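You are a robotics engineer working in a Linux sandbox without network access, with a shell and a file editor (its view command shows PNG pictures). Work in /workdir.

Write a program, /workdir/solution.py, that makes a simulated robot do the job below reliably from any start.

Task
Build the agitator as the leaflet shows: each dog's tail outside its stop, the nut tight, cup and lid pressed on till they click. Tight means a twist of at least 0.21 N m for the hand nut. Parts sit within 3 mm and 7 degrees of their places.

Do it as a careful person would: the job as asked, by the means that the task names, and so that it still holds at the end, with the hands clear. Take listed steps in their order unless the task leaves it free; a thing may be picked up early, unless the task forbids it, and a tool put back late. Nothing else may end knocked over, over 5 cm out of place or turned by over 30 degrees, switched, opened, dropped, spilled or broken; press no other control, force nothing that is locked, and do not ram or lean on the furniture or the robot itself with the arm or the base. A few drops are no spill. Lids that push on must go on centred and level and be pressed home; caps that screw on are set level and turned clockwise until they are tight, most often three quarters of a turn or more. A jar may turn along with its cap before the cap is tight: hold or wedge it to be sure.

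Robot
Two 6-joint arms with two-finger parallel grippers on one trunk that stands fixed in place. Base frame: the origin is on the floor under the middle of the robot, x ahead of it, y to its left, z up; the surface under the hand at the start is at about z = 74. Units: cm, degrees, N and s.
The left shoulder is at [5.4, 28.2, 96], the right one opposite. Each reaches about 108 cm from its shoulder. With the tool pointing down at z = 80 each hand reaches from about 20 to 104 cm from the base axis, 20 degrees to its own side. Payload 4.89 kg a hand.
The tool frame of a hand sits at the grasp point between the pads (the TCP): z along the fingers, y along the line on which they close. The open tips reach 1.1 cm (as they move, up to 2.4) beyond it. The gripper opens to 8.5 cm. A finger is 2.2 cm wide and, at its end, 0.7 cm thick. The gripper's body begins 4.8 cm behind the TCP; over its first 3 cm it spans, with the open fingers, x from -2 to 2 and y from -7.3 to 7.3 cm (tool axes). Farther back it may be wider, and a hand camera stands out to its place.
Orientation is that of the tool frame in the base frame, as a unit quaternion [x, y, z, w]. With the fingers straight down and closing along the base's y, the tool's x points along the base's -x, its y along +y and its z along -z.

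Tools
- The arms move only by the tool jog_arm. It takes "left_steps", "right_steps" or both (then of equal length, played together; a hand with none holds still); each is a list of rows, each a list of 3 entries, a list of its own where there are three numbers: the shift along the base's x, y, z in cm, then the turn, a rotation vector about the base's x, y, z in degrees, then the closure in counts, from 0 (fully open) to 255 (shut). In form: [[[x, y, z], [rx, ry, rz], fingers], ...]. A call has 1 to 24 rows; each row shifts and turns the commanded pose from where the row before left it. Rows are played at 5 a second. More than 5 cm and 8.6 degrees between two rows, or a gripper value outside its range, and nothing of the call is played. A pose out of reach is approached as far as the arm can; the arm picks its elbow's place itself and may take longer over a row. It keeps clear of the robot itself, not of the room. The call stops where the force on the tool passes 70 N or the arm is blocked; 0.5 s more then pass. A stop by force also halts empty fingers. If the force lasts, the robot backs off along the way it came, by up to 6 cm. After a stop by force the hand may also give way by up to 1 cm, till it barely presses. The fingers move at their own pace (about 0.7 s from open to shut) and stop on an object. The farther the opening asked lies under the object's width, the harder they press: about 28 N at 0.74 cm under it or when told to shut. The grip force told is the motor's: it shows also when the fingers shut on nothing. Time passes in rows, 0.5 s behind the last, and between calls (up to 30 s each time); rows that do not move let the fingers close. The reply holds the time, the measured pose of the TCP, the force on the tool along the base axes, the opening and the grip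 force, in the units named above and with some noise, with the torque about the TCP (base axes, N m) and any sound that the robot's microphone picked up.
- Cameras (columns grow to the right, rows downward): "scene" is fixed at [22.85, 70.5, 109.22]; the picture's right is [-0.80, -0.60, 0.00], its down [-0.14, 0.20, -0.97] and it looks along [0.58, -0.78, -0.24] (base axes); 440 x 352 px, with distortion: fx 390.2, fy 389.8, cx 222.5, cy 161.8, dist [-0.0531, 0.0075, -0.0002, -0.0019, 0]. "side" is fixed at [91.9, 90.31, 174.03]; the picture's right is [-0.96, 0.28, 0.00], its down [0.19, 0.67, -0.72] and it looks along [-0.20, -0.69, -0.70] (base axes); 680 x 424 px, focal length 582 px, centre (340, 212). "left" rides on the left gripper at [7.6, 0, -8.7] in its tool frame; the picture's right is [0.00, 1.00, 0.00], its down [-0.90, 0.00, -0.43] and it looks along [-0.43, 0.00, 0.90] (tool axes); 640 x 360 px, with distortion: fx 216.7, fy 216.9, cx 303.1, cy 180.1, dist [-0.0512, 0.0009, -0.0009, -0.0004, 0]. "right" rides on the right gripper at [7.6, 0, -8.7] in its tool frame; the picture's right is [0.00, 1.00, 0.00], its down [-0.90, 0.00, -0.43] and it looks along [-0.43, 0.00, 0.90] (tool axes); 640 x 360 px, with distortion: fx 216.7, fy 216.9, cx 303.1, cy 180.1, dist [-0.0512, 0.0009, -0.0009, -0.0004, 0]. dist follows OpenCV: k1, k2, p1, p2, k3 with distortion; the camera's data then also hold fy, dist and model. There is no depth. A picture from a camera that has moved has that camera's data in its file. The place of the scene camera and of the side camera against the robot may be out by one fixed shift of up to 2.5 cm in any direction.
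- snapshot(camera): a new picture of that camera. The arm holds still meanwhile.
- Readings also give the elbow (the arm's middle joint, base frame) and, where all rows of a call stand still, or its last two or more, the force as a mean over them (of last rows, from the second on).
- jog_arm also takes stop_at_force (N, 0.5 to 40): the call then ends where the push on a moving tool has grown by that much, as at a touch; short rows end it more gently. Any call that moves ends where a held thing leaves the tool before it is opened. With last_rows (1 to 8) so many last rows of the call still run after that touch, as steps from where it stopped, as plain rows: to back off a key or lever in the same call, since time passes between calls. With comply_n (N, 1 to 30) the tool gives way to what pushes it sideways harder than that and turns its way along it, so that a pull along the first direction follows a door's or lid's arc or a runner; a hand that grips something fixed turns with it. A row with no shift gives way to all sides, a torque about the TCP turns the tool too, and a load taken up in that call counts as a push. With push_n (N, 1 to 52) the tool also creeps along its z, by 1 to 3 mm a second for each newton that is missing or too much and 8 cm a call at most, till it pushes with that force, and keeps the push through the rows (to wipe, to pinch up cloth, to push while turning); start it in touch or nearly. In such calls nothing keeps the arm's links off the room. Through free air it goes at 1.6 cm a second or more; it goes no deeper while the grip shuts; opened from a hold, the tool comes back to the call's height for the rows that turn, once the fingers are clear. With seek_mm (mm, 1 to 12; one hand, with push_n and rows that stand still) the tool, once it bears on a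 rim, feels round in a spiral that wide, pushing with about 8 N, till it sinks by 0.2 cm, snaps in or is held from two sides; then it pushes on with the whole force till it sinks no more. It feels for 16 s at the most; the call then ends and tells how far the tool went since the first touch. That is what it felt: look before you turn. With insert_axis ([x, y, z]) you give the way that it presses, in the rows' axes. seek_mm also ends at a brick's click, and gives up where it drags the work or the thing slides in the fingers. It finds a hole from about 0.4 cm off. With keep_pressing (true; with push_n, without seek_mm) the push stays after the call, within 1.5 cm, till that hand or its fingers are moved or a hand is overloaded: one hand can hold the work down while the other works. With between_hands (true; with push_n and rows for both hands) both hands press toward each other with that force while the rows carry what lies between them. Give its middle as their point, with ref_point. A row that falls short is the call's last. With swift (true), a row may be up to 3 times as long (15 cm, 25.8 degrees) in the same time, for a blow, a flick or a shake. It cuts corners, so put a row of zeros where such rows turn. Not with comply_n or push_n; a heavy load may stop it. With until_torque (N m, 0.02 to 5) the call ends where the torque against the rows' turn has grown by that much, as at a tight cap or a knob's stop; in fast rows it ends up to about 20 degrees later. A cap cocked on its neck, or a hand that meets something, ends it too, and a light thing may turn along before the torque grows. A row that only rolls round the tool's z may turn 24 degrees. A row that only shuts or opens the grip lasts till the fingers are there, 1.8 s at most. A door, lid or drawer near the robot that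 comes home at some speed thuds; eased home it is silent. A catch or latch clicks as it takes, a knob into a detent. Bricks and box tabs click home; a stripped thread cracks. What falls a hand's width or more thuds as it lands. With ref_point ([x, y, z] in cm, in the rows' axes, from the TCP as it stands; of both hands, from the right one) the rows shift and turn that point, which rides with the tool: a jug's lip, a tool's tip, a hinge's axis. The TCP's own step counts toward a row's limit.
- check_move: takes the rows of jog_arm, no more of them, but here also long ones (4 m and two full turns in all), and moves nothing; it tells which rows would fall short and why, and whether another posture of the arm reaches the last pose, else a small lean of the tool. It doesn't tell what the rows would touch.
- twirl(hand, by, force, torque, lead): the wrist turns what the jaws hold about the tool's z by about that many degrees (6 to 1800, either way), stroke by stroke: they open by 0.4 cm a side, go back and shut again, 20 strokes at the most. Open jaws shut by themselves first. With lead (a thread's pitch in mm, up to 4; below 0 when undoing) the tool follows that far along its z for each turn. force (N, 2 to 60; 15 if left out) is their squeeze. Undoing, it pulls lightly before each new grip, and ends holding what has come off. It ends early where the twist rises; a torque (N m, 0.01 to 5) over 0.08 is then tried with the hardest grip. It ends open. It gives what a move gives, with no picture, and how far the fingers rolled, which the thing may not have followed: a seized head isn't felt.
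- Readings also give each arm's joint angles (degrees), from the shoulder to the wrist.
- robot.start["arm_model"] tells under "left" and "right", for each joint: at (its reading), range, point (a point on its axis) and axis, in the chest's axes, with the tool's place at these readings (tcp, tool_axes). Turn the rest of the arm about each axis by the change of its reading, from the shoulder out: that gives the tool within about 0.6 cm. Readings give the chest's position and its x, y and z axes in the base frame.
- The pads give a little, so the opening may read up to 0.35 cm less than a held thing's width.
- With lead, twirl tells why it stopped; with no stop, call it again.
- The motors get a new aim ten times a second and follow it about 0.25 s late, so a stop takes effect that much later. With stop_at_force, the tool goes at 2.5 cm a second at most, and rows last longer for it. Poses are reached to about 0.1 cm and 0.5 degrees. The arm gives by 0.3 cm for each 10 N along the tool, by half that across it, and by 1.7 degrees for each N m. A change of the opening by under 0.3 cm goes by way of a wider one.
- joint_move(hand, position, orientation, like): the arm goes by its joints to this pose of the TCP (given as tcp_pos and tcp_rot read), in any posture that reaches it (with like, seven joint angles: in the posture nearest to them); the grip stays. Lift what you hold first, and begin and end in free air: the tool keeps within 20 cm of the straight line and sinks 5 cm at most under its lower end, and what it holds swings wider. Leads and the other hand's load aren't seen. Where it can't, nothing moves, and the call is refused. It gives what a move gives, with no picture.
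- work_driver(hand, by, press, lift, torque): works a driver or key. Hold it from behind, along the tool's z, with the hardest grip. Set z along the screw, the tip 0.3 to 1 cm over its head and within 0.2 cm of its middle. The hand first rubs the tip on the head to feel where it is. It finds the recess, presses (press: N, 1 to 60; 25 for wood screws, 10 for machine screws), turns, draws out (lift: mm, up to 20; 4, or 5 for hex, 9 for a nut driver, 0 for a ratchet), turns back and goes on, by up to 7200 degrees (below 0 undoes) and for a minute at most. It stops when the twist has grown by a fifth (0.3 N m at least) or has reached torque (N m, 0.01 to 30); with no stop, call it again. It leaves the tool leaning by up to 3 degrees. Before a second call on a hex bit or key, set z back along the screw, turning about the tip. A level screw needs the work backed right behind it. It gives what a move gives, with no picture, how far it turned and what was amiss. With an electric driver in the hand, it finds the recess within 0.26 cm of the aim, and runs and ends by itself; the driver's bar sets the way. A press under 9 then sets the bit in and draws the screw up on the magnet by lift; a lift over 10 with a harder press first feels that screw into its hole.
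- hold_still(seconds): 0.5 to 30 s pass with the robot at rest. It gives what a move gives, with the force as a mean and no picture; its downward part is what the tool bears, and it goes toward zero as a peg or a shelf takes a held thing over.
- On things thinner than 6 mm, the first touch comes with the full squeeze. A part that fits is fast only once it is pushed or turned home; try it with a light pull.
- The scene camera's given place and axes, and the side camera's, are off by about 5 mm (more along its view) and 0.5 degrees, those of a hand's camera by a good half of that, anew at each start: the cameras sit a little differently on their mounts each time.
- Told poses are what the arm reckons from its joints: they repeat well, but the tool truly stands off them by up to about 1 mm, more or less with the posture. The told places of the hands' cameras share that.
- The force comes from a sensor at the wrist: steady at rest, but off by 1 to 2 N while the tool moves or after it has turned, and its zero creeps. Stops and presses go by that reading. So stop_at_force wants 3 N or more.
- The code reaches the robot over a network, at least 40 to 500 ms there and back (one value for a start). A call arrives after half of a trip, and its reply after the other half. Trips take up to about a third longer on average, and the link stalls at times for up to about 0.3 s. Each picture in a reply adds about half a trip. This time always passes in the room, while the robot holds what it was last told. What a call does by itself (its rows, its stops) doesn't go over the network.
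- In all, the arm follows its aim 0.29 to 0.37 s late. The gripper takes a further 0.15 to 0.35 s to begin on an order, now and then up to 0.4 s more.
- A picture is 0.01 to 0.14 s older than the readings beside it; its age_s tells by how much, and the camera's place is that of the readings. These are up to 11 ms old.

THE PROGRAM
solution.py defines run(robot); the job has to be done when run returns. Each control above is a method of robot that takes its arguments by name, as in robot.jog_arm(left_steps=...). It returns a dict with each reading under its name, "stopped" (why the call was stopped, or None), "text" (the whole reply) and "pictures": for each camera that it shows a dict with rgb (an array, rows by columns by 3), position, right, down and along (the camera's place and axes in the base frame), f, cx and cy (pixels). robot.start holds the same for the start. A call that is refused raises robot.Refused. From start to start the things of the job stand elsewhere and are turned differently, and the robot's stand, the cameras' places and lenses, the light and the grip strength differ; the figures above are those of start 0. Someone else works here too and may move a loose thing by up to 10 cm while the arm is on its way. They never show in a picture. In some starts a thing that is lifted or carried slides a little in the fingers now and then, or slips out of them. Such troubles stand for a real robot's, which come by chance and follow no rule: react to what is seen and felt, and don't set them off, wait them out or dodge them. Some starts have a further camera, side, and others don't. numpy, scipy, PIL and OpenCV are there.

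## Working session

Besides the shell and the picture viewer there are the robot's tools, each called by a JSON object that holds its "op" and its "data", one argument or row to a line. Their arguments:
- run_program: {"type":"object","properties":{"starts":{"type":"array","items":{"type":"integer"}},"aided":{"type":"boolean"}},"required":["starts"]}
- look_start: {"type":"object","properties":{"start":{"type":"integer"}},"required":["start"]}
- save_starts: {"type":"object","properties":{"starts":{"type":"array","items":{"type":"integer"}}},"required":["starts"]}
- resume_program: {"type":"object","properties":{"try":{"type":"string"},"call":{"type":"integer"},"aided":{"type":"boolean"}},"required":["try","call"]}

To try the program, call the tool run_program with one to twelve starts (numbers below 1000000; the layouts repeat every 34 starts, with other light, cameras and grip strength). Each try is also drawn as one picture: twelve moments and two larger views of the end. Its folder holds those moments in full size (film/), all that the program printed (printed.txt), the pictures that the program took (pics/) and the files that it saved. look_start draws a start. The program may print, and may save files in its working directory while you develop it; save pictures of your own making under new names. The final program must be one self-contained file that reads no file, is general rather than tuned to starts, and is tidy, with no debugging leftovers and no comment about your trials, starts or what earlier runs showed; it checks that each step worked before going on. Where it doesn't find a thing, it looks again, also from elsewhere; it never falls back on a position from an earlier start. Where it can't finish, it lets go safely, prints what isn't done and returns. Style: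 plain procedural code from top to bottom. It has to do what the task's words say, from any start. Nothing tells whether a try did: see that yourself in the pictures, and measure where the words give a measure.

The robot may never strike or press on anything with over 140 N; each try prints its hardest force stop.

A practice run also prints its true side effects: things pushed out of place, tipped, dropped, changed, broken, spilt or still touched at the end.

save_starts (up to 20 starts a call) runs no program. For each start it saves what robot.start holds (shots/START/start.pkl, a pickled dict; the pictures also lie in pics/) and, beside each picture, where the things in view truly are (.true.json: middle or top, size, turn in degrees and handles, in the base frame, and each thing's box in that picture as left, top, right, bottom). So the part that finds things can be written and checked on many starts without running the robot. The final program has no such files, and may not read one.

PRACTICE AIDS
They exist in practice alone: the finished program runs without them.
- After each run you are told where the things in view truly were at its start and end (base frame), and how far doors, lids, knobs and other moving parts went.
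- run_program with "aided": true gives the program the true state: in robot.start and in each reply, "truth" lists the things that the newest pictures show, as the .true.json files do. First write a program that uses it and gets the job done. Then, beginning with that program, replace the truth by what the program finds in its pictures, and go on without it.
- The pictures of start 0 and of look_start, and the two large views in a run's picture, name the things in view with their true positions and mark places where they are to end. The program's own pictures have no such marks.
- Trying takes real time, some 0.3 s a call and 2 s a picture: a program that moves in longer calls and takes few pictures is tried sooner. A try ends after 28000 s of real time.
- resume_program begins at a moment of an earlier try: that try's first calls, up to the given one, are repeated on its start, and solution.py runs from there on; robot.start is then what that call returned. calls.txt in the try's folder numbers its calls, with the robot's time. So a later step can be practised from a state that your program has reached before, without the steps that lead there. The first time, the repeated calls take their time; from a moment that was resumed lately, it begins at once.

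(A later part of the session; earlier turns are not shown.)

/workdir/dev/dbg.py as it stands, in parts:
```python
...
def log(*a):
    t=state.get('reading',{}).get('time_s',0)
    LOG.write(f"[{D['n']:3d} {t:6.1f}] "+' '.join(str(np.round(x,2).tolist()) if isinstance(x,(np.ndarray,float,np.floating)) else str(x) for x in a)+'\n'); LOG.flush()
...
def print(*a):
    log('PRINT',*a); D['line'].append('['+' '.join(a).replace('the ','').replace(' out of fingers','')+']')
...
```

```bash
cd /workdir && cat dev/dbg.py dev/r.py dev/build.py dev/ed.py
```

```text
# ================= practice hooks (never part of the final program)
import pickle, time, base64, zlib
LOG=open('log.txt','w'); D=dict(n=0,pic=0,truth=None,t0=time.time(),ims=[])
def log(*a):
    t=state.get('reading',{}).get('time_s',0)
    LOG.write(f"[{D['n']:3d} {t:6.1f}] "+' '.join(str(np.round(x,2).tolist()) if isinstance(x,(np.ndarray,float,np.floating)) else str(x) for x in a)+'\n'); LOG.flush()
def say(*a):
    log(*a); print(D['n'],*[np.round(x,2).tolist() if isinstance(x,(np.ndarray,float,np.floating)) else x for x in a])
class Proxy:
    def __init__(s,r): s.r=r; s.start=r.start; s.Refused=r.Refused
    def __getattr__(s,name):
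        def f(**k):
            r=getattr(s.r,name)(**k); D['n']+=1; D['sound']=D.get('sound',[])+([r['heard']] if r.get('heard') else [])
            if r.get('truth'): D['truth']=r['truth']
            h=k.get('hand') or ('left' if 'left_steps' in k else 'right' if 'right_steps' in k else None)
            if h and h+'_tcp_pos' in r:
                rows=k.get(h+'_steps'); opts={a:b for a,b in k.items() if not a.endswith('steps')}
                d=np.sum([x[0] for x in rows],0) if rows else ''; a=np.sum([x[1] for x in rows],0) if rows else ''
                extra={a:b for a,b in r.items() if not a.startswith(('left','right','chest','time_s','stopped','text','pictures','truth'))}
                state['reading']=r
                log('  ',name,h[0],len(rows or []),d,np.round(a,1) if rows else '',rows[-1][2] if rows else '',opts or '','->',r[h+'_tcp_pos'],'F',r[h+'_wrist_force'],'T',r[h+'_ft_torque'],'w',r[h+'_gripper_width'],r[h+'_gripper_force'],('STOP '+r['stopped']) if r['stopped'] else '',extra or '')
                if name!='jog_arm' or 'seek_mm' in k: log(r['text'])
            return r
        return f
def true_pose(t):
    c=[from_truth(x) for x in D['truth'] or [] if NAMES.get(x['name'])==t['kind']]
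    if not c: return None
    return min(c,key=lambda x:np.linalg.norm(x['pos']-t['pos']))
def vs_truth(t):
    x=true_pose(t)
    return '' if x is None else f" err {np.round(t['pos']-x['pos'],2).tolist()} {wrap(yaw_of(t['rot'])-yaw_of(x['rot']),360 if t['kind']=='dog' else 90):.1f} tilt {x['tilt']}"
_look=look
def look(hand):
    v=_look(hand); v['truth']=D['truth']; D['pic']+=1; v['id']=f"{D['pic']:03d}"
    keep={k:state[k] for k in('things','camera_error','board','held','gripped','middle','forward','hands') if k in state}
    pickle.dump(dict(pic=v['lens'],hand=hand,tool=v['tool'],width=v['width'],state=keep,truth=D['truth'],call=D['n']),open(f"v{v['id']}.pkl",'wb'))
    log('look',v['id'],hand,'noise',v['noise'],'mount',(v['pos']-v['tool'][0])@v['tool'][1])
    return v
def report(views,groups,before):
    for g,(p,r) in zip(groups,before):
        t=g[0]; log('fit',views[-1].get('id'),t['kind'],t['place'],'by',t['pos']-p,np.round(turn_vector(t['rot']@r.T),1),'at',t['pos'],np.round(turn_vector(t['rot']@turn_z(-yaw_of(t['rot'])))[:2],1),round(yaw_of(t['rot']),1),'agree',np.array(agreement(views[-1],g)),vs_truth(t))
    v=views[-1]; v.setdefault('groups',[]); v['groups']+=[g for g in groups if not any(g[0] is x[0] for x in v['groups'])]
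    if 'id' in v: cv2.imwrite(f"o{v['id']}.jpg",draw_view(v,v['groups'],sc=2,text=v['id']),[1,90])
_fit=fit; _follow=follow
def fit(views,groups,freedom,*a,**k):
    before=[(g[0]['pos'].copy(),g[0]['rot'].copy()) for g in groups]; _fit(views,groups,freedom,*a,**k)
    if not D.get('quiet'): report(views,groups,before)
def follow(view,group,*a,**k):
    before=[(group[0]['pos'].copy(),group[0]['rot'].copy())]; q=D.get('quiet'); D['quiet']=1; r=_follow(view,group,*a,**k); D['quiet']=q
    if not q: report([view],[group],before)
    return r
def checkpoint(tag):
    keep={k:v for k,v in state.items() if k not in('robot','balls','views')}
    pickle.dump(dict(state=keep,call=D['n'],step=D.get('step')),open(f'ck_{tag}.pkl','wb')); log('CHECKPOINT',tag)
def restore(robot,blob):
    c=pickle.loads(zlib.decompress(base64.b64decode(blob))); state.update(c['state']); D['n']=c['call']; D['step']=c.get('step')
    state.update(robot=Proxy(robot),balls={})
    state['reading']=robot.start if 'left_tcp_pos' in robot.start else state['reading']; D['truth']=robot.start.get('truth')
    for i,t in enumerate(state['things']): t.setdefault('name',100+i)

def wrapf(name,before=None,after=None):
    f=globals()[name]
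    def g(*a,**k):
        if before: before(*a,**k)
        r=f(*a,**k)
        if after: after(r,*a,**k)
        return r
    globals()[name]=g
def quiet(name):
    f=globals()[name]
    def g(*a,**k):
        q=D.get('quiet'); D['quiet']=1
        try: return f(*a,**k)
        finally: D['quiet']=q
    globals()[name]=g
for n in ('find_base','calibrate','find_leaflet','find_parts'): quiet(n)
def brief(p): return f"{p['hand'][0]}{p['lean']}{'p' if p['way'][2] and p['way'][3]>2 else ''}/{p['cost']:.0f}{'R' if 'spot' in p else ''}"
D['line']=[]
def note(x): D['line'].append(x); log('NOTE',x)
def flush():
    if D['line']: print(' '.join(D['line'])); D['line']=[]
_print=print
def print(*a):
    log('PRINT',*a); D['line'].append('['+' '.join(a).replace('the ','').replace(' out of fingers','')+']')
wrapf('do_step',lambda kind,count:(D.update(step=STEPS.index((kind,count))),checkpoint(kind+str(count)),note(f"| {D['n']}:{kind}")))
wrapf('pick',lambda p:(log('PLAN',{a:b for a,b in p.items() if a!='part'}),note(brief(p))),lambda r,p:D.update(grip=state['reading'][p['hand']+'_gripper_force'],low=0))
wrapf('lower',lambda h,p,z,*a:D.update(low=D.get('low',0)+(0<ENTRY[p['kind']]-z<.61 and z>RELEASE[p['kind']])))
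wrapf('insert',None,lambda r,p:note(f"x{D['low']} {height_of(p['part'])-RELEASE[p['part']['kind']]:+.2f}"))
_merit=merit
def merit(views,group):
    D['merit']=_merit(views,group); return D['merit']
wrapf('is_seated',None,lambda r,views,part:(log('SEATED',r,part['kind'],'merit',D['merit'],vs_truth(part)),note(f"m{D['merit']:.2f}{'' if r else '!'}")))
wrapf('crooked_dog',None,lambda r:note(f"crook{r[0]:.1f}"))
def rel(p):
    part=p['part']; e=part['pos']-target_of(part['kind'],p['target'],0)[0]; h=yaw_of(tool_pose(p['hand'])[1]@FLIP)
    log('REL',part['kind'],brief(p),p['way'][0],'tries',D['low'],'hand frame',(e@turn_z(h))[:2],'part frame',(e@part['rot'])[:2])
wrapf('insert',None,lambda r,p:rel(p))
def odd(r,v):
    T={}
    for x in r:
        for t in x.get('truth') or []:
            if NAMES.get(t['name']) not in (None,'leaflet','base') and (t['tilt']>4 or not 74.85<t['foot_top_z'][0]<75.05) and t['foot_top_z'][0]<84: T[NAMES[t['name']],tuple(t['centre'])]=t['tilt']
    if T: note('ODD'+str(T).replace(' ',''))
wrapf('survey',None,odd)
wrapf('stroke',None,lambda r,h,lean,angle,*a:(log('STROKE',h,lean,angle,r),D.setdefault('tw',[]).append((angle,r))))
wrapf('tighten',None,lambda r:note(f"grip {D.get('grip')} strokes {len(D['tw'])} "+','.join(f'{t:.2f}' for a,t in D['tw'] if a<50)))
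wrapf('touch',None,lambda r,h,rad:note(f't{r[1]-h:+.2f}'))
wrapf('survey',lambda v:note(f"S{v}@{D['n']}"),lambda r,v:[log('FOUND',t['kind'],t['place'],t['pos'],round(yaw_of(t['rot']),1),'merit',merit(r,[t])) for t in state['things']]+[log('board',state['board'],'cam',*state['camera_error'].values(),'wall',*state['wall'])])
_run=run
def run(robot):
    D['truth']=robot.start.get('truth')
    try:
        if 'BLOB' in globals():
            restore(robot,BLOB); resumed()
        else: _run(Proxy(robot))
    finally:
        note(f"| end {D['n']} {state['reading']['time_s']:.0f}s {D.get('sound')}"); flush()

def resumed():
    left=list(itertools.dropwhile(lambda step: do_step(*step), STEPS[D['step']:D['step']+int(globals().get('COUNT',99))]))
    free_hand(); park(state['busy']); print('left',left)
# build.py [main.py [checkpoint.pkl]] : without arguments the clean program
import sys,glob,base64,zlib,pickle
s=''.join(open(f).read() for f in sorted(glob.glob('/workdir/src/*.py')))
if len(sys.argv)>1:
    s+='\n\n'+open('/workdir/dev/draw.py').read()+open('/workdir/dev/dbg.py').read()
    if len(sys.argv)>2:
        b=open(sys.argv[2],'rb').read(); s+=f'\nBLOB={base64.b64encode(zlib.compress(b))!r}\n'; print('resume at call',pickle.loads(b)['call'])
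    s+=open(sys.argv[1]).read()
open('/workdir/solution.py','w').write(s); compile(s,'solution.py','exec'); print(len(s.splitlines()),'lines')
A,B,C,P,E,F,G=[f'/workdir/src/{x}' for x in('a_model.py','b_vision.py','c_arm.py','d_plan.py','e_find.py','f_steps.py','g_run.py')]
def sub(f,a,b,n=1):
    s=open(f).read(); assert a in s,(f,a); open(f,'w').write(s.replace(a,b,n))
def setdef(f,name,text):
    import re
    s=open(f).read(); m=re.search(r'^def %s\(.*?(?=^\S|\Z)'%name,s[s.index('def %s('%name):].replace('def %s('%name,'def %s('%name,1),re.S|re.M)
    i=s.index('def %s('%name); j=i+4
    m=re.search(r'^\S',s[j:][s[j:].index('\n'):],re.M)
    end=len(s) if not m else j+s[j:].index('\n')+m.start()
    tail='\n\n\n' if m else '\n'
    open(f,'w').write(s[:i]+(text.strip('\n')+tail if text else '')+s[end:])
```

```bash
cd /workdir && for s in 1 9 11 14 18 32 2 5 3 6 10 12; do echo "== $s"; cat runs/020_start$s/printed.txt | cut -c1-900; done; ls runs/020_start1
```

```text
== 1
== 9
== 11
== 14
== 18
== 32
== 2
== 5
== 3
== 6
== 10
== 12
calls.txt
ck_auger1.pkl
ck_cam1.pkl
ck_dog1.pkl
ck_dog2.pkl
ck_dog3.pkl
ck_dog4.pkl
ck_ring1.pkl
film
film.png
log.txt
o015.jpg
o016.jpg
o017.jpg
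o018.jpg
o031.jpg
o032.jpg
o033.jpg
o034.jpg
o035.jpg
o036.jpg
o037.jpg
o038.jpg
o039.jpg
o040.jpg
o041.jpg
o042.jpg
o043.jpg
o044.jpg
o045.jpg
o046.jpg
o047.jpg
o048.jpg
o049.jpg
o050.jpg
o051.jpg
o052.jpg
o053.jpg
o054.jpg
o055.jpg
o056.jpg
o057.jpg
o058.jpg
o059.jpg
o060.jpg
o061.jpg
o074.jpg
o075.jpg
o076.jpg
o077.jpg
o078.jpg
o079.jpg
o080.jpg
o093.jpg
o094.jpg
o095.jpg
o096.jpg
o097.jpg
o098.jpg
o099.jpg
o100.jpg
o101.jpg
o102.jpg
pics
printed.txt
solution.py
v001.pkl
v002.pkl
v003.pkl
v004.pkl
v005.pkl
v006.pkl
v007.pkl
v008.pkl
v009.pkl
v010.pkl
v011.pkl
v012.pkl
v013.pkl
v014.pkl
v015.pkl
v016.pkl
v017.pkl
v018.pkl
v019.pkl
v020.pkl
v021.pkl
v022.pkl
v023.pkl
v024.pkl
v025.pkl
v026.pkl
v027.pkl
v028.pkl
v029.pkl
v030.pkl
v031.pkl
v032.pkl
v033.pkl
v034.pkl
v035.pkl
v036.pkl
v037.pkl
v038.pkl
v039.pkl
v040.pkl
v041.pkl
v042.pkl
v043.pkl
v044.pkl
v045.pkl
v046.pkl
v047.pkl
v048.pkl
v049.pkl
v050.pkl
v051.pkl
v052.pkl
v053.pkl
v054.pkl
v055.pkl
v056.pkl
v057.pkl
v058.pkl
v059.pkl
v060.pkl
v061.pkl
v062.pkl
v063.pkl
v064.pkl
v065.pkl
v066.pkl
v067.pkl
v068.pkl
v069.pkl
v070.pkl
v071.pkl
v072.pkl
v073.pkl
v074.pkl
v075.pkl
v076.pkl
v077.pkl
v078.pkl
v079.pkl
v080.pkl
v081.pkl
v082.pkl
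v083.pkl
v084.pkl
v085.pkl
v086.pkl
v087.pkl
v088.pkl
v089.pkl
v090.pkl
v091.pkl
v092.pkl
v093.pkl
v094.pkl
v095.pkl
v096.pkl
v097.pkl
v098.pkl
v099.pkl
v100.pkl
v101.pkl
v102.pkl
v103.pkl
v104.pkl
v105.pkl
v106.pkl
v107.pkl
v108.pkl
v109.pkl
v110.pkl
v111.pkl
v112.pkl
v113.pkl
v114.pkl
v115.pkl
v116.pkl
v117.pkl
v118.pkl
v119.pkl
v120.pkl
v121.pkl
v122.pkl
v123.pkl
v124.pkl
v125.pkl
v126.pkl
v127.pkl
v128.pkl
v129.pkl
v130.pkl
v131.pkl
v132.pkl
v133.pkl
v134.pkl
v135.pkl
v136.pkl
v137.pkl
v138.pkl
v139.pkl
v140.pkl
v141.pkl
v142.pkl
v143.pkl
v144.pkl
v145.pkl
v146.pkl
v147.pkl
v148.pkl
v149.pkl
v150.pkl
v151.pkl
v152.pkl
v153.pkl
v154.pkl
v155.pkl
v156.pkl
v157.pkl
v158.pkl
v159.pkl
v160.pkl
v161.pkl
v162.pkl
v163.pkl
v164.pkl
v165.pkl
v166.pkl
v167.pkl
v168.pkl
v169.pkl
v170.pkl
v171.pkl
v172.pkl
v173.pkl
v174.pkl
```

```bash
cd /workdir && ls -la runs/020_start1/printed.txt runs/019_start1/printed.txt; cat > dev/sm.py <<'E'
import sys,glob,re
for d in sys.argv[1:]:
    for f in sorted(glob.glob(f'/workdir/runs/{d}*/log.txt')):
        L=open(f).read().splitlines(); out=[]
        for l in L:
            if '] NOTE ' in l: out.append(l.split('] NOTE ')[1])
            if '] PRINT ' in l: out.append('['+l.split('] PRINT ')[1].replace('the ','').replace(' out of fingers','')+']')
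        print('==',f.split('/')[-2],' '.join(out))
E
python dev/sm.py 020
```

```text
-rw-r--r-- 1 agent agent 589 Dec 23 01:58 runs/019_start1/printed.txt
-rw-r--r-- 1 agent agent   0 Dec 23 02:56 runs/020_start1/printed.txt
== 020_start1 | 0:ring S0@4 t-0.16 l40/24 [ring: ring slipped] S1@46 l40/24 x1 -0.53 m0.54 | 92:auger l25/8 x1 -0.07 m0.78 | 114:cam r20/7 x1 -0.02 m0.49 | 135:dog r20p/24 x1 -0.21 m0.57 | 154:dog r30/44 [dog: dog slipped] S1@164 ODD{('dog',(89.2,-11.7,75.2)):90} r-20p/32 x1 -0.14 m0.51 | 210:dog r10/33R [dog: stopped in row 3 (right hand): force on tool passed its limit at 74 N (readings are from after stop); commanded pose is now measured one] S1@213 ODD{('dog',(89.2,-11.7,75.2)):90} r10/33R l20p/24 x2 -0.09 m0.55 | 279:dog [dog: dog is out of reach] S1@280 ODD{('dog',(89.2,-11.7,75.2)):90} [dog: dog is out of reach] S2@306 ODD{('dog',(89.2,-11.7,75.2)):90} [dog: dog is out of reach] S3@333 ODD{('dog',(89.2,-11.7,75.2)):90} [dog: dog is out of reach] S4@360 ODD{('dog',(89.2,-11.7,75.2)):90} [dog: dog is out of reach] S5@387 ODD{('dog',(89.2,-11.7,75.2)):90} [dog: dog is out of reach] S6@414 ODD{('dog',(89.2,-11.7,75.2)):90} [dog: dog is out of reach] [Not done: dog, disc, nut, cup, lid] | end 442 1003s ['thud'] [| 0:ring S0@4 t-0.16 l40/24 [ring: ring slipped] S1@46 l40/24 x1 -0.53 m0.54 | 92:auger l25/8 x1 -0.07 m0.78 | 114:cam r20/7 x1 -0.02 m0.49 | 135:dog r20p/24 x1 -0.21 m0.57 | 154:dog r30/44 [dog: dog slipped] S1@164 ODD{('dog',(89.2,-11.7,75.2)):90} r-20p/32 x1 -0.14 m0.51 | 210:dog r10/33R [dog: stopped in row 3 (right hand): force on tool passed its limit at 74 N (readings are from after stop); commanded pose is now measured one] S1@213 ODD{('dog',(89.2,-11.7,75.2)):90} r10/33R l20p/24 x2 -0.09 m0.55 | 279:dog [dog: dog is out of reach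] S1@280 ODD{('dog',(89.2,-11.7,75.2)):90} [dog: dog is out of reach] S2@306 ODD{('dog',(89.2,-11.7,75.2)):90} [dog: dog is out of reach] S3@333 ODD{('dog',(89.2,-11.7,75.2)):90} [dog: dog is out of reach] S4@360 ODD{('dog',(89.2,-11.7,75.2)):90} [dog: dog is out of reach] S5@387 ODD{('dog',(89.2,-11.7,75.2)):90} [dog: dog is out of reach] S6@414 ODD{('dog',(89.2,-11.7,75.2)):90} [dog: dog is out of reach] [Not done: dog, disc, nut, cup, lid] | end 442 1003s ['thud']]
== 020_start10 | 0:ring S0@4 t-0.10 l40/24 x1 -0.56 m0.58 | 57:auger l30/12 x1 -0.01 m0.76 | 77:cam r10/4 [cam: cam slipped] S1@89 r10/4 x1 -0.07 m0.37 | 136:dog r5p/19 x1 -0.10 m0.52 | 159:dog r20p/24 x1 -0.12 m0.57 | 182:dog r20p/25 x4 +0.72 m0.61 | 227:dog r-10p/28 x1 -0.23 m0.60 crook2.4 | 254:disc l20/6 x1 +0.03 m0.62 | 277:nut l15/6 x1 +0.10 m0.44 t+0.05 grip 28.8 strokes 27 0.40,0.40,0.35 | 433:cup r10/3 x1 -0.07 m0.72 | 452:lid r10/4 x1 -0.02 m0.51 t+0.24 [The agitator is built.] | end 485 988s ['snap', 'snap'] [| 0:ring S0@4 t-0.10 l40/24 x1 -0.56 m0.58 | 57:auger l30/12 x1 -0.01 m0.76 | 77:cam r10/4 [cam: cam slipped] S1@89 r10/4 x1 -0.07 m0.37 | 136:dog r5p/19 x1 -0.10 m0.52 | 159:dog r20p/24 x1 -0.12 m0.57 | 182:dog r20p/25 x4 +0.72 m0.61 | 227:dog r-10p/28 x1 -0.23 m0.60 crook2.4 | 254:disc l20/6 x1 +0.03 m0.62 | 277:nut l15/6 x1 +0.10 m0.44 t+0.05 grip 28.8 strokes 27 0.40,0.40,0.35 | 433:cup r10/3 x1 -0.07 m0.72 | 452:lid r10/4 x1 -0.02 m0.51 t+0.24 [The agitator is built.] | end 485 988s ['snap', 'snap']]
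== 020_start11 | 0:ring S0@4 t-0.11 l40/24 [ring: ring is not where it was] S1@40 l40/25 x1 -0.41 m0.52 | 86:auger l20/6 x1 -0.02 m0.78 | 107:cam r5/3 [cam: cam slipped] S1@116 r5/3 [cam: cam slipped] S2@150 r5/3 x2 -0.03 m0.58 | 198:dog l5p/17 x1 -0.07 m0.54 | 220:dog r-10p/26 x1 -0.16 m0.65 | 245:dog [dog: no dog is to be seen on board] S1@246 r5p/33 [dog: dog does not go on] S2@361 m0.03! m0.07! r10p/42 x1 -0.11 m0.57 | 414:dog [dog: no dog is to be seen on board] S1@415 r10/45 x1 +0.52 m0.15! m0.24! [dog: dog does not show in its seat] S2@469 m0.26! [dog: no dog is to be seen on board] S3@498 m0.24! [dog: no dog is to be seen on board] S4@527 [dog: dog is out of reach] S5@554 m0.22! [dog: no dog is to be seen on board] S6@583 m0.23! [dog: no dog is to be seen on board] [Not done: dog, disc, nut, cup, lid] | end 613 1192s [] [| 0:ring S0@4 t-0.11 l40/24 [ring: ring is not where it was] S1@40 l40/25 x1 -0.41 m0.52 | 86:auger l20/6 x1 -0.02 m0.78 | 107:cam r5/3 [cam: cam slipped] S1@116 r5/3 [cam: cam slipped] S2@150 r5/3 x2 -0.03 m0.58 | 198:dog l5p/17 x1 -0.07 m0.54 | 220:dog r-10p/26 x1 -0.16 m0.65 | 245:dog [dog: no dog is to be seen on board] S1@246 r5p/33 [dog: dog does not go on] S2@361 m0.03! m0.07! r10p/42 x1 -0.11 m0.57 | 414:dog [dog: no dog is to be seen on board] S1@415 r10/45 x1 +0.52 m0.15! m0.24! [dog: dog does not show in its seat] S2@469 m0.26! [dog: no dog is to be seen on board] S3@498 m0.24! [dog: no dog is to be seen on board] S4@527 [dog: dog is out of reach] S5@554 m0.22! [dog: no dog is to be seen on board] S6@583 m0.23! [dog: no dog is to be seen on board] [Not done: dog, disc, nut, cup, lid] | end 613 1192s []]
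== 020_start12 | 0:ring S0@4 t-0.13 l40/24 x1 -0.55 m0.60 | 59:auger l20/6 x1 -0.02 m0.78 | 79:cam l10/4 x1 -0.02 m0.52 | 100:dog r30p/42 x6 -0.16 m0.54 | 148:dog r5/24R l15p/20 x2 -0.13 m0.58 | 191:dog r-30p/34 x1 +0.09 m0.64 | 213:dog r0/28R l5p/24 x1 -0.13 m0.61 crook2.7 | 250:disc l10/3 x1 -0.06 m0.58 | 270:nut l5/2 x1 +0.15 m0.46 t+0.04 grip 37.2 strokes 27 0.40,0.40,0.40 | 432:cup r30/12 x1 -0.07 m0.66 | 453:lid r30/16 x1 +0.09 m0.54 t+0.26 [The agitator is built.] | end 486 961s ['snap', 'snap'] [| 0:ring S0@4 t-0.13 l40/24 x1 -0.55 m0.60 | 59:auger l20/6 x1 -0.02 m0.78 | 79:cam l10/4 x1 -0.02 m0.52 | 100:dog r30p/42 x6 -0.16 m0.54 | 148:dog r5/24R l15p/20 x2 -0.13 m0.58 | 191:dog r-30p/34 x1 +0.09 m0.64 | 213:dog r0/28R l5p/24 x1 -0.13 m0.61 crook2.7 | 250:disc l10/3 x1 -0.06 m0.58 | 270:nut l5/2 x1 +0.15 m0.46 t+0.04 grip 37.2 strokes 27 0.40,0.40,0.40 | 432:cup r30/12 x1 -0.07 m0.66 | 453:lid r30/16 x1 +0.09 m0.54 t+0.26 [The agitator is built.] | end 486 961s ['snap', 'snap']]
== 020_start14 | 0:ring S0@4 t-0.11 l40/24 [ring: ring is not where it was] S1@40 l40/24 x6 -0.53 m0.47 | 104:auger l20/6 x1 -0.03 m0.76 | 128:cam r10/4 x1 -0.06 m0.55 | 149:dog r5p/19 x1 -0.11 m0.59 | 170:dog r5p/19 x1 -0.16 m0.61 | 191:dog r10p/23 x1 +0.65 m0.32 | 212:dog r20p/26 x1 -0.07 m0.50 crook1.7 | 239:disc l10/3 [disc: disc slipped] S1@250 l10/3 x1 -0.11 m0.60 | 296:nut l15/6 x1 +0.05 m0.39 t+0.05 grip 40.1 strokes 27 0.40,0.40,0.40 | 441:cup r10/3 x1 -0.02 m0.80 | 461:lid r15/5 x1 -0.05 m0.60 t+0.26 [The agitator is built.] | end 491 925s ['snap', 'snap'] [| 0:ring S0@4 t-0.11 l40/24 [ring: ring is not where it was] S1@40 l40/24 x6 -0.53 m0.47 | 104:auger l20/6 x1 -0.03 m0.76 | 128:cam r10/4 x1 -0.06 m0.55 | 149:dog r5p/19 x1 -0.11 m0.59 | 170:dog r5p/19 x1 -0.16 m0.61 | 191:dog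 r10p/23 x1 +0.65 m0.32 | 212:dog r20p/26 x1 -0.07 m0.50 crook1.7 | 239:disc l10/3 [disc: disc slipped] S1@250 l10/3 x1 -0.11 m0.60 | 296:nut l15/6 x1 +0.05 m0.39 t+0.05 grip 40.1 strokes 27 0.40,0.40,0.40 | 441:cup r10/3 x1 -0.02 m0.80 | 461:lid r15/5 x1 -0.05 m0.60 t+0.26 [The agitator is built.] | end 491 925s ['snap', 'snap']]
== 020_start18 | 0:ring S0@4 t-0.16 l40/24 x1 +5.21 m0.33 | 58:auger l25/8 x1 -0.07 m0.69 | 80:cam l20/8 x1 -0.07 m0.41 | 101:dog r30p/29 x2 -0.09 m0.58 | 127:dog r30p/31 x6 -0.05 m0.58 | 171:dog l35/40 x1 -0.08 m0.53 | 198:dog r0/31R l20p/28 x1 -0.07 m0.49 crook2.6 | 235:disc l20/6 x1 -0.00 m0.45 | 258:nut l20/6 x1 +0.18 m0.36 t-0.01 grip 26.5 strokes 50 0.04,0.09,0.08,0.04,0.06,0.03,-0.01,0.01,0.04,0.01,0.06,0.00,0.04,0.09,-0.02,0.07,0.04,0.03,0.03,0.04,0.06,0.08,0.06,0.40,0.40,0.40 | 544:cup r30/12 x1 -0.07 m0.74 | 566:lid r30/12 x1 +0.07 m0.65 t+0.22 [The agitator is built.] | end 599 1091s ['snap', 'snap'] [| 0:ring S0@4 t-0.16 l40/24 x1 +5.21 m0.33 | 58:auger l25/8 x1 -0.07 m0.69 | 80:cam l20/8 x1 -0.07 m0.41 | 101:dog r30p/29 x2 -0.09 m0.58 | 127:dog r30p/31 x6 -0.05 m0.58 | 171:dog l35/40 x1 -0.08 m0.53 | 198:dog r0/31R l20p/28 x1 -0.07 m0.49 crook2.6 | 235:disc l20/6 x1 -0.00 m0.45 | 258:nut l20/6 x1 +0.18 m0.36 t-0.01 grip 26.5 strokes 50 0.04,0.09,0.08,0.04,0.06,0.03,-0.01,0.01,0.04,0.01,0.06,0.00,0.04,0.09,-0.02,0.07,0.04,0.03,0.03,0.04,0.06,0.08,0.06,0.40,0.40,0.40 | 544:cup r30/12 x1 -0.07 m0.74 | 566:lid r30/12 x1 +0.07 m0.65 t+0.22 [The agitator is built.] | end 599 1091s ['snap', 'snap']]
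== 020_start2 | 0:ring S0@4 t-0.08 l40/24 x1 -0.45 m0.53 | 57:auger l20/6 x1 -0.07 m0.79 | 79:cam r0/3 x2 +0.26 m0.49 | 103:dog r5p/19 x1 -0.15 m0.52 | 123:dog r5p/20 x1 -0.16 m0.56 | 146:dog r10p/20 x2 -0.08 m0.56 | 175:dog r15p/25 x1 -0.04 m0.53 crook3.5 | 197:disc l15/5 [disc: disc slipped] S1@209 r10/3 x1 +0.09 m0.57 | 256:nut l15/5 [nut: nut slipped] S1@267 l15/5 x2 +0.15 m0.42 t+0.07 grip 34.8 strokes 27 0.40,0.40,0.40 | 448:cup r0/1 [cup: cup does not go on] S1@517 [cup: base is not where it was] S2@546 m0.05! [cup: no cup is to be seen on board] S3@575 m0.05! [cup: no cup is to be seen on board] S4@604 m0.06! [cup: no cup is to be seen on board] S5@633 m0.05! [cup: no cup is to be seen on board] S6@662 [cup: base is not where it was] [Not done: cup, lid] | end 692 1361s ['thud', 'snap', 'pop'] [| 0:ring S0@4 t-0.08 l40/24 x1 -0.45 m0.53 | 57:auger l20/6 x1 -0.07 m0.79 | 79:cam r0/3 x2 +0.26 m0.49 | 103:dog r5p/19 x1 -0.15 m0.52 | 123:dog r5p/20 x1 -0.16 m0.56 | 146:dog r10p/20 x2 -0.08 m0.56 | 175:dog r15p/25 x1 -0.04 m0.53 crook3.5 | 197:disc l15/5 [disc: disc slipped] S1@209 r10/3 x1 +0.09 m0.57 | 256:nut l15/5 [nut: nut slipped] S1@267 l15/5 x2 +0.15 m0.42 t+0.07 grip 34.8 strokes 27 0.40,0.40,0.40 | 448:cup r0/1 [cup: cup does not go on] S1@517 [cup: base is not where it was] S2@546 m0.05! [cup: no cup is to be seen on board] S3@575 m0.05! [cup: no cup is to be seen on board] S4@604 m0.06! [cup: no cup is to be seen on board] S5@633 m0.05! [cup: no cup is to be seen on board] S6@662 [cup: base is not where it was] [Not done: cup, lid] | end 692 1361s ['thud', 'snap', 'pop']]
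== 020_start3 | 0:ring S0@4 t-0.04 l40/24 x1 -0.40 m0.58 | 57:auger l20/6 x1 -0.09 m0.81 | 79:cam r10/5 x1 -0.06 m0.51 | 103:dog r5p/20 [dog: dog is not where it was] S1@108 r5p/20 x1 -0.18 m0.57 | 157:dog r-20p/25 x1 -0.15 m0.50 | 176:dog r20p/25 x14 -0.17 m0.58 | 246:dog r10/33 x6 -0.13 m0.58 crook3.8 | 290:disc l15/5 x1 +0.04 m0.61 | 313:nut l10/3 x1 +0.06 m0.47 t+0.04 grip 26.9 strokes 27 0.40,0.36,0.27 | 473:cup r15/5 x1 -0.07 m0.77 | 492:lid r15/5 x1 -0.03 m0.62 t+0.20 [The agitator is built.] | end 522 1140s ['snap', 'snap'] [| 0:ring S0@4 t-0.04 l40/24 x1 -0.40 m0.58 | 57:auger l20/6 x1 -0.09 m0.81 | 79:cam r10/5 x1 -0.06 m0.51 | 103:dog r5p/20 [dog: dog is not where it was] S1@108 r5p/20 x1 -0.18 m0.57 | 157:dog r-20p/25 x1 -0.15 m0.50 | 176:dog r20p/25 x14 -0.17 m0.58 | 246:dog r10/33 x6 -0.13 m0.58 crook3.8 | 290:disc l15/5 x1 +0.04 m0.61 | 313:nut l10/3 x1 +0.06 m0.47 t+0.04 grip 26.9 strokes 27 0.40,0.36,0.27 | 473:cup r15/5 x1 -0.07 m0.77 | 492:lid r15/5 x1 -0.03 m0.62 t+0.20 [The agitator is built.] | end 522 1140s ['snap', 'snap']]
== 020_start32 | 0:ring S0@4 t+0.10 l40/24 x4 -0.53 m0.55 | 64:auger l-20/6 x1 +0.09 m0.62 | 85:cam l0/0 x1 -0.07 m0.44 | 107:dog l5p/19 x1 -0.05 m0.47 | 128:dog l5p/20 x1 -0.19 m0.54 | 151:dog l5p/20 x1 -0.26 m0.50 | 174:dog l5p/21 x2 -0.03 m0.54 crook3.8 | 204:disc l0/0 x1 -0.08 m0.48 | 227:nut l0/0 x1 +0.08 m0.17! m0.20! [nut: nut does not show in its seat] S1@249 ODD{('nut',(44.8,56.2,76.3)):172} m0.22! [nut: no nut is to be seen on board] S2@276 ODD{('nut',(44.8,56.2,76.3)):172} m0.24! [nut: no nut is to be seen on board] S3@304 ODD{('nut',(44.8,56.2,76.3)):172} m0.21! [nut: no nut is to be seen on board] S4@332 ODD{('nut',(44.8,56.2,76.3)):172} m0.22! [nut: no nut is to be seen on board] S5@360 ODD{('nut',(44.8,56.2,76.3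)):172} m0.23! [nut: no nut is to be seen on board] S6@388 ODD{('nut',(44.8,56.2,76.3)):172} m0.22! [nut: no nut is to be seen on board] [Not done: nut, cup, lid] | end 416 785s ['thud'] [| 0:ring S0@4 t+0.10 l40/24 x4 -0.53 m0.55 | 64:auger l-20/6 x1 +0.09 m0.62 | 85:cam l0/0 x1 -0.07 m0.44 | 107:dog l5p/19 x1 -0.05 m0.47 | 128:dog l5p/20 x1 -0.19 m0.54 | 151:dog l5p/20 x1 -0.26 m0.50 | 174:dog l5p/21 x2 -0.03 m0.54 crook3.8 | 204:disc l0/0 x1 -0.08 m0.48 | 227:nut l0/0 x1 +0.08 m0.17! m0.20! [nut: nut does not show in its seat] S1@249 ODD{('nut',(44.8,56.2,76.3)):172} m0.22! [nut: no nut is to be seen on board] S2@276 ODD{('nut',(44.8,56.2,76.3)):172} m0.24! [nut: no nut is to be seen on board] S3@304 ODD{('nut',(44.8,56.2,76.3)):172} m0.21! [nut: no nut is to be seen on board] S4@332 ODD{('nut',(44.8,56.2,76.3)):172} m0.22! [nut: no nut is to be seen on board] S5@360 ODD{('nut',(44.8,56.2,76.3)):172} m0.23! [nut: no nut is to be seen on board] S6@388 ODD{('nut',(44.8,56.2,76.3)):172} m0.22! [nut: no nut is to be seen on board] [Not done: nut, cup, lid] | end 416 785s ['thud']]
== 020_start5 | 0:ring S0@4 t-0.09 r40/26 x1 -0.53 m0.43 | 55:auger r35/17 x1 +0.08 m0.70 | 80:cam r5/3 x1 -0.09 m0.40 | 103:dog r5p/19 x1 -0.25 m0.57 | 126:dog r5p/19 x4 -0.14 m0.45 | 158:dog r10p/19 x4 -0.17 m0.43 | 195:dog r15p/32 x1 -0.12 m0.46 crook3.8 | 218:disc r5/2 x1 -0.03 m0.57 | 239:nut l30/13 x3 +0.36 m0.39 t+0.04 grip 20.7 strokes 27 0.40,0.40,0.40 | 409:cup r5/2 x1 -0.13 m0.74 | 432:lid r5/3 x1 +0.00 m0.48 t+0.25 [The agitator is built.] | end 463 847s ['snap', 'snap'] [| 0:ring S0@4 t-0.09 r40/26 x1 -0.53 m0.43 | 55:auger r35/17 x1 +0.08 m0.70 | 80:cam r5/3 x1 -0.09 m0.40 | 103:dog r5p/19 x1 -0.25 m0.57 | 126:dog r5p/19 x4 -0.14 m0.45 | 158:dog r10p/19 x4 -0.17 m0.43 | 195:dog r15p/32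 x1 -0.12 m0.46 crook3.8 | 218:disc r5/2 x1 -0.03 m0.57 | 239:nut l30/13 x3 +0.36 m0.39 t+0.04 grip 20.7 strokes 27 0.40,0.40,0.40 | 409:cup r5/2 x1 -0.13 m0.74 | 432:lid r5/3 x1 +0.00 m0.48 t+0.25 [The agitator is built.] | end 463 847s ['snap', 'snap']]
== 020_start6 | 0:ring S0@4 t-0.02 r40/24 x1 -0.56 m0.56 | 55:auger l30/15 x1 -0.02 m0.73 | 77:cam r15/5 x1 +0.01 m0.54 | 103:dog r15p/24 x2 -0.15 m0.58 | 128:dog r-20p/26 x1 -0.16 m0.55 | 152:dog r25/34 [dog: dog is not where it was] S1@155 r25/34 x1 -0.11 m0.66 | 202:dog r20p/33 x1 -0.11 m0.57 crook1.9 | 229:disc l25/12 x1 +0.05 m0.58 | 255:nut l25/11 x9 +0.18 m0.44 t+0.06 grip 42.8 strokes 27 0.40,0.40,0.40 | 446:cup r20/6 x1 -0.09 m0.83 | 465:lid r20/6 x1 -0.02 m0.67 t+0.24 [The agitator is built.] | end 495 962s ['snap', 'snap'] [| 0:ring S0@4 t-0.02 r40/24 x1 -0.56 m0.56 | 55:auger l30/15 x1 -0.02 m0.73 | 77:cam r15/5 x1 +0.01 m0.54 | 103:dog r15p/24 x2 -0.15 m0.58 | 128:dog r-20p/26 x1 -0.16 m0.55 | 152:dog r25/34 [dog: dog is not where it was] S1@155 r25/34 x1 -0.11 m0.66 | 202:dog r20p/33 x1 -0.11 m0.57 crook1.9 | 229:disc l25/12 x1 +0.05 m0.58 | 255:nut l25/11 x9 +0.18 m0.44 t+0.06 grip 42.8 strokes 27 0.40,0.40,0.40 | 446:cup r20/6 x1 -0.09 m0.83 | 465:lid r20/6 x1 -0.02 m0.67 t+0.24 [The agitator is built.] | end 495 962s ['snap', 'snap']]
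== 020_start9 | 0:ring S0@4 t-0.07 l40/25 x1 -0.54 m0.55 | 55:auger l30/12 [auger: auger is not where it was] S1@60 l35/17 x1 -0.02 m0.75 | 107:cam r20/8 x1 -0.03 m0.58 | 128:dog r10p/26 [dog: dog slipped] S1@139 r15p/21 [dog: dog slipped] S2@177 ODD{('dog',(77.0,-15.8,75.2)):90} m0.12! m0.14! m0.16! m0.19! r20p/27 x2 -0.06 m0.67 | 230:dog r10p/28 [dog: dog slipped] S1@242 ODD{('dog',(77.0,-15.8,75.2)):90} r15p/23 [dog: fingers did not get dog] S2@277 ODD{('dog',(77.0,-15.8,75.2)):90} m0.14! m0.13! m0.13! r15p/23 x1 -0.17 m0.61 | 326:dog r20p/38 [dog: fingers did not get dog] S1@334 ODD{('dog',(76.5,-15.8,75.2)):90} m0.15! m0.17! r20/39R r20p/26 x2 -0.11 m0.68 | 403:dog [dog: no dog is to be seen on board] S1@404 ODD{('dog',(76.5,-15.8,75.2)):90} m0.10! [dog: no dog is to be seen on board] S2@433 ODD{('dog',(76.5,-15.8,75.2)):90} r0/39R [dog: dog is not where it was] S3@462 ODD{('dog',(76.5,-15.8,75.2)):90} r0/38R [dog: fingers did not get dog] S4@496 ODD{('dog',(76.5,-15.8,75.2)):90} m0.10! [dog: no dog is to be seen on board] S5@525 ODD{('dog',(76.5,-15.8,75.2)):90} r0/39R [dog: fingers did not get dog] S6@560 ODD{('dog',(76.5,-15.8,75.2)):90} r0/38R [dog: dog is not where it was] [Not done: dog, disc, nut, cup, lid] | end 592 1289s ['thud'] [| 0:ring S0@4 t-0.07 l40/25 x1 -0.54 m0.55 | 55:auger l30/12 [auger: auger is not where it was] S1@60 l35/17 x1 -0.02 m0.75 | 107:cam r20/8 x1 -0.03 m0.58 | 128:dog r10p/26 [dog: dog slipped] S1@139 r15p/21 [dog: dog slipped] S2@177 ODD{('dog',(77.0,-15.8,75.2)):90} m0.12! m0.14! m0.16! m0.19! r20p/27 x2 -0.06 m0.67 | 230:dog r10p/28 [dog: dog slipped] S1@242 ODD{('dog',(77.0,-15.8,75.2)):90} r15p/23 [dog: fingers did not get dog] S2@277 ODD{('dog',(77.0,-15.8,75.2)):90} m0.14! m0.13! m0.13! r15p/23 x1 -0.17 m0.61 | 326:dog r20p/38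 [dog: fingers did not get dog] S1@334 ODD{('dog',(76.5,-15.8,75.2)):90} m0.15! m0.17! r20/39R r20p/26 x2 -0.11 m0.68 | 403:dog [dog: no dog is to be seen on board] S1@404 ODD{('dog',(76.5,-15.8,75.2)):90} m0.10! [dog: no dog is to be seen on board] S2@433 ODD{('dog',(76.5,-15.8,75.2)):90} r0/39R [dog: dog is not where it was] S3@462 ODD{('dog',(76.5,-15.8,75.2)):90} r0/38R [dog: fingers did not get dog] S4@496 ODD{('dog',(76.5,-15.8,75.2)):90} m0.10! [dog: no dog is to be seen on board] S5@525 ODD{('dog',(76.5,-15.8,75.2)):90} r0/39R [dog: fingers did not get dog] S6@560 ODD{('dog',(76.5,-15.8,75.2)):90} r0/38R [dog: dog is not where it was] [Not done: dog, disc, nut, cup, lid] | end 592 1289s ['thud']]
```

```bash
cd /workdir && sed -i "s/if D\['line'\]: print(' '.join/if D['line']: _print(' '.join/" dev/dbg.py && sed -i "s/if '\] PRINT ' in l:/if '] PRINT ' in l and '] PRINT |' not in l:/" dev/sm.py && awk -F'[][]' '{n=$2+0} n>=154 && n<=166' runs/020_start1/log.txt | cut -c1-330; echo ......;  awk -F'[][]' '{n=$2+0} n>=208 && n<=215' runs/020_start1/log.txt | cut -c1-330
```

```text
[154  317.0] look 058 right noise 1.05 mount [7.58, 0.03, -8.65]
[154  317.0] fit 058 base table by [0.02, 0.01, 0.1] [0.0, 0.0, 0.0] at [84.85, 0.37, 74.96] [0.0, 0.0] 1.5 agree [0.71, 487.0]  err [0.15, -0.03, 0.06] 0.5 tilt 0
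[154  317.0] fit 058 dog built by [-0.08, 0.05, -0.03] [0.0, 0.0, 1.9] at [82.17, 0.33, 94.38] [0.0, 0.0] -113.5 agree [0.75, 63.0]  err [0.12, -0.04, 0.08] -2.5 tilt 0
[154  317.0] SEATED True dog merit 0.57  err [0.2, -0.09, 0.11] -0.4 tilt 0
[154  317.0] NOTE m0.57
[154  317.0] CHECKPOINT dog2
[154  317.0] NOTE | 154:dog
[154  317.0] PLAN {'cost': np.float64(43.77599422151249), 'hand': 'right', 'way': (192, 0, 0, 1.2), 'lean': 30, 'pick': np.float64(356.3753451426986), 'put': np.float64(350.57105335078415), 'target': 1}
[154  317.0] NOTE r30/44
[155  322.3]    jog_arm r 15 [1.74, -37.16, -18.3] [-2.7, -10.1, 18.4] 183  -> [83.27, -37.35, 84.65] F [-0.2, 0.0, 0.3] T [-0.01, -0.02, 0.0] w 2.35 0.1  
[156  322.3] look 059 right noise 1.01 mount [7.61, -0.03, -8.61]
[156  322.3] fit 059 dog table by [0.04, 0.13, -0.0] [0.0, 0.0, 0.9] at [84.01, -37.27, 74.86] [0.0, 0.0] 165.3 agree [0.85, 79.0]  err [0.12, -0.07, -0.04] 1.3 tilt 0
[157  323.9]    jog_arm r 1 [0.2, 0.11, -3.81] [0.1, 0.2, 0.9] 183  -> [83.52, -37.27, 80.81] F [0.3, -0.4, -0.1] T [0.03, 0.02, 0.07] w 2.35 0.0  
[158  323.9] look 060 right noise 0.97 mount [7.62, -0.05, -8.65]
[158  323.9] fit 060 dog table by [-0.01, -0.0, 0.03] [0.0, 0.0, -0.4] at [84.0, -37.27, 74.89] [0.0, 0.0] 164.9 agree [0.78, 76.0]  err [0.11, -0.07, -0.01] 0.9 tilt 0
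[159  326.9]    jog_arm r 8 [0.0, 0.0, -2.14] [0.0, 0.0, 0.0] 183 {'stop_at_force': 6} -> [83.56, -37.23, 78.7] F [-0.6, 0.6, 1.0] T [-0.09, 0.02, -0.05] w 2.35 0.0  
[160  328.8]    jog_arm r 2 [0.0, 0.0, 0.0] [0.0, 0.0, 0.0] 255  -> [83.56, -37.22, 78.7] F [-0.4, 0.8, 1.3] T [-0.09, 0.04, -0.07] w 1.15 39.8  
[161  330.2]    jog_arm r 3 [0.0, 0.0, 1.0] [0.0, 0.0, 0.0] 255  -> [83.58, -37.24, 79.69] F [-0.5, 0.4, -0.2] T [-0.06, -0.07, -0.07] w 1.15 40.0  
[162  330.2] look 061 right noise 0.98 mount [7.6, -0.02, -8.64]
[162  330.2] fit 061 dog hand by [0.03, -0.02, 0.02] [-0.1, 0.4, 0.3] at [84.05, -37.28, 75.89] [-0.1, 0.4] 165.2 agree [0.7, 45.0]  err [0.16, 0.01, -0.01] 0.2 tilt 1
[163  335.6]    jog_arm r 24 [0.71, 40.29, 24.37] [0.1, -0.4, -6.8] 255  -> [84.05, -7.85, 104.15] F [0.4, -0.1, 0.1] T [-0.03, 0.1, -0.07] w 0.0 32.0 STOP stopped in row 21 (right hand): the held thing left the tool; the commanded pose is now the measured one {'heard': 'thud'}
[163  335.6] PRINT dog: the dog slipped out of the fingers
[164  337.4]    jog_arm r 2 [0.0, 0.0, 0.0] [0.0, 0.0, 0.0] 238  -> [84.06, -8.0, 104.22] F [0.1, 0.6, 0.3] T [-0.1, 0.05, -0.08] w 0.6 0.1  
[164  337.4] NOTE S1@164
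[165  340.4]    jog_arm r 11 [-32.78, -25.82, 6.8] [-0.6, 30.0, 17.8] 238  -> [51.27, -33.83, 110.94] F [-0.4, -1.5, 0.8] T [0.25, -0.01, 0.0] w 0.6 0.0  
[166  344.8]    jog_arm l 13 [28.27, -39.16, -7.25] [0.2, -0.1, -36.7] 224  -> [78.18, 16.32, 103.88] F [1.9, -0.7, -1.9] T [0.1, 0.28, -0.03] w 1.0 0.1  
......
[208  435.9]    jog_arm r 2 [0.0, 0.0, 0.0] [0.0, 0.0, 0.0] 168  -> [83.98, 2.9, 97.99] F [-1.2, 0.2, -0.4] T [-0.03, -0.19, -0.07] w 2.95 0.0  
[209  437.2]    jog_arm r 2 [0.0, 0.0, 5.0] [0.0, 0.0, 0.0] 168  -> [83.94, 2.9, 102.91] F [-0.9, -0.4, -0.4] T [0.06, -0.17, -0.09] w 2.95 0.0  
[210  437.2] look 080 right noise 1.22 mount [7.62, 0.07, -8.69]
[210  437.2] fit 080 base table by [-0.0, 0.0, 0.12] [0.0, 0.0, 0.0] at [84.81, 0.4, 74.98] [0.0, 0.0] 1.3 agree [0.64, 385.0]  err [0.11, -0.0, 0.08] 0.3 tilt 0
[210  437.2] fit 080 dog built by [0.06, 0.03, 0.0] [0.0, 0.0, 1.8] at [84.77, 3.06, 94.43] [0.0, 0.0] 160.4 agree [0.66, 66.0]  err [0.09, 0.02, 0.13] 2.4 tilt 0
[210  437.2] SEATED True dog merit 0.51  err [0.03, -0.01, 0.13] 0.6 tilt 0
[210  437.2] NOTE m0.51
[210  437.2] CHECKPOINT dog3
[210  437.2] NOTE | 210:dog
[210  437.2] PLAN {'cost': np.float64(33.44206821432933), 'hand': 'right', 'way': (12, 0, 0, 1.2), 'lean': 10, 'pick': np.float64(38.03087355851724), 'put': np.int64(42), 'target': (-10, 30), 'spot': array([ 70.82781544, -13.8572853 ,  74.86015499])}
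[210  437.2] NOTE r10/33R
[211  450.1]    jog_arm r 24 [6.18, -32.01, -7.06] [-13.1, -17.6, 149.4] 183  -> [85.42, -5.12, 102.96] F [-1.1, -0.5, -0.7] T [0.07, -0.16, -0.03] w 2.45 0.0  
[212  451.9]    jog_arm r 3 [0.0, 0.0, -11.27] [0.0, 0.0, 0.0] 183  -> [85.9, -5.14, 97.11] F [-2.3, -0.6, 4.8] T [-0.02, -0.19, -0.07] w 2.35 1.4 STOP stopped in row 3 (right hand): the force on the tool passed its limit at 74 N (the readings are from after the stop); the commanded pose is now the measured one {'stops so far': 
[212  451.9] PRINT dog: stopped in row 3 (right hand): the force on the tool passed its limit at 74 N (the readings are from after the stop); the commanded pose is now the measured one
[213  453.2]    jog_arm r 2 [0.0, 0.0, 0.0] [0.0, 0.0, 0.0] 168  -> [85.87, -5.12, 96.64] F [-0.6, -2.1, 0.1] T [0.18, -0.16, -0.04] w 2.88 0.2  {'stops so far': '1, the hardest at 74 N'}
[213  453.2] NOTE S1@213
[214  457.1]    jog_arm r 14 [-34.59, -28.7, 14.38] [-8.6, -9.1, 83.7] 168  -> [51.28, -33.84, 111.1] F [-2.2, -2.5, 0.9] T [0.26, -0.26, 0.05] w 2.88 0.0  {'stops so far': '1, the hardest at 74 N'}
[215  460.6]    jog_arm l 13 [28.26, -39.14, -7.11] [0.1, 0.3, -36.7] 224  -> [78.17, 16.13, 103.81] F [2.7, -0.3, -1.7] T [0.04, 0.4, -0.05] w 1.0 0.1  {'stops so far': '1, the hardest at 74 N'}
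```

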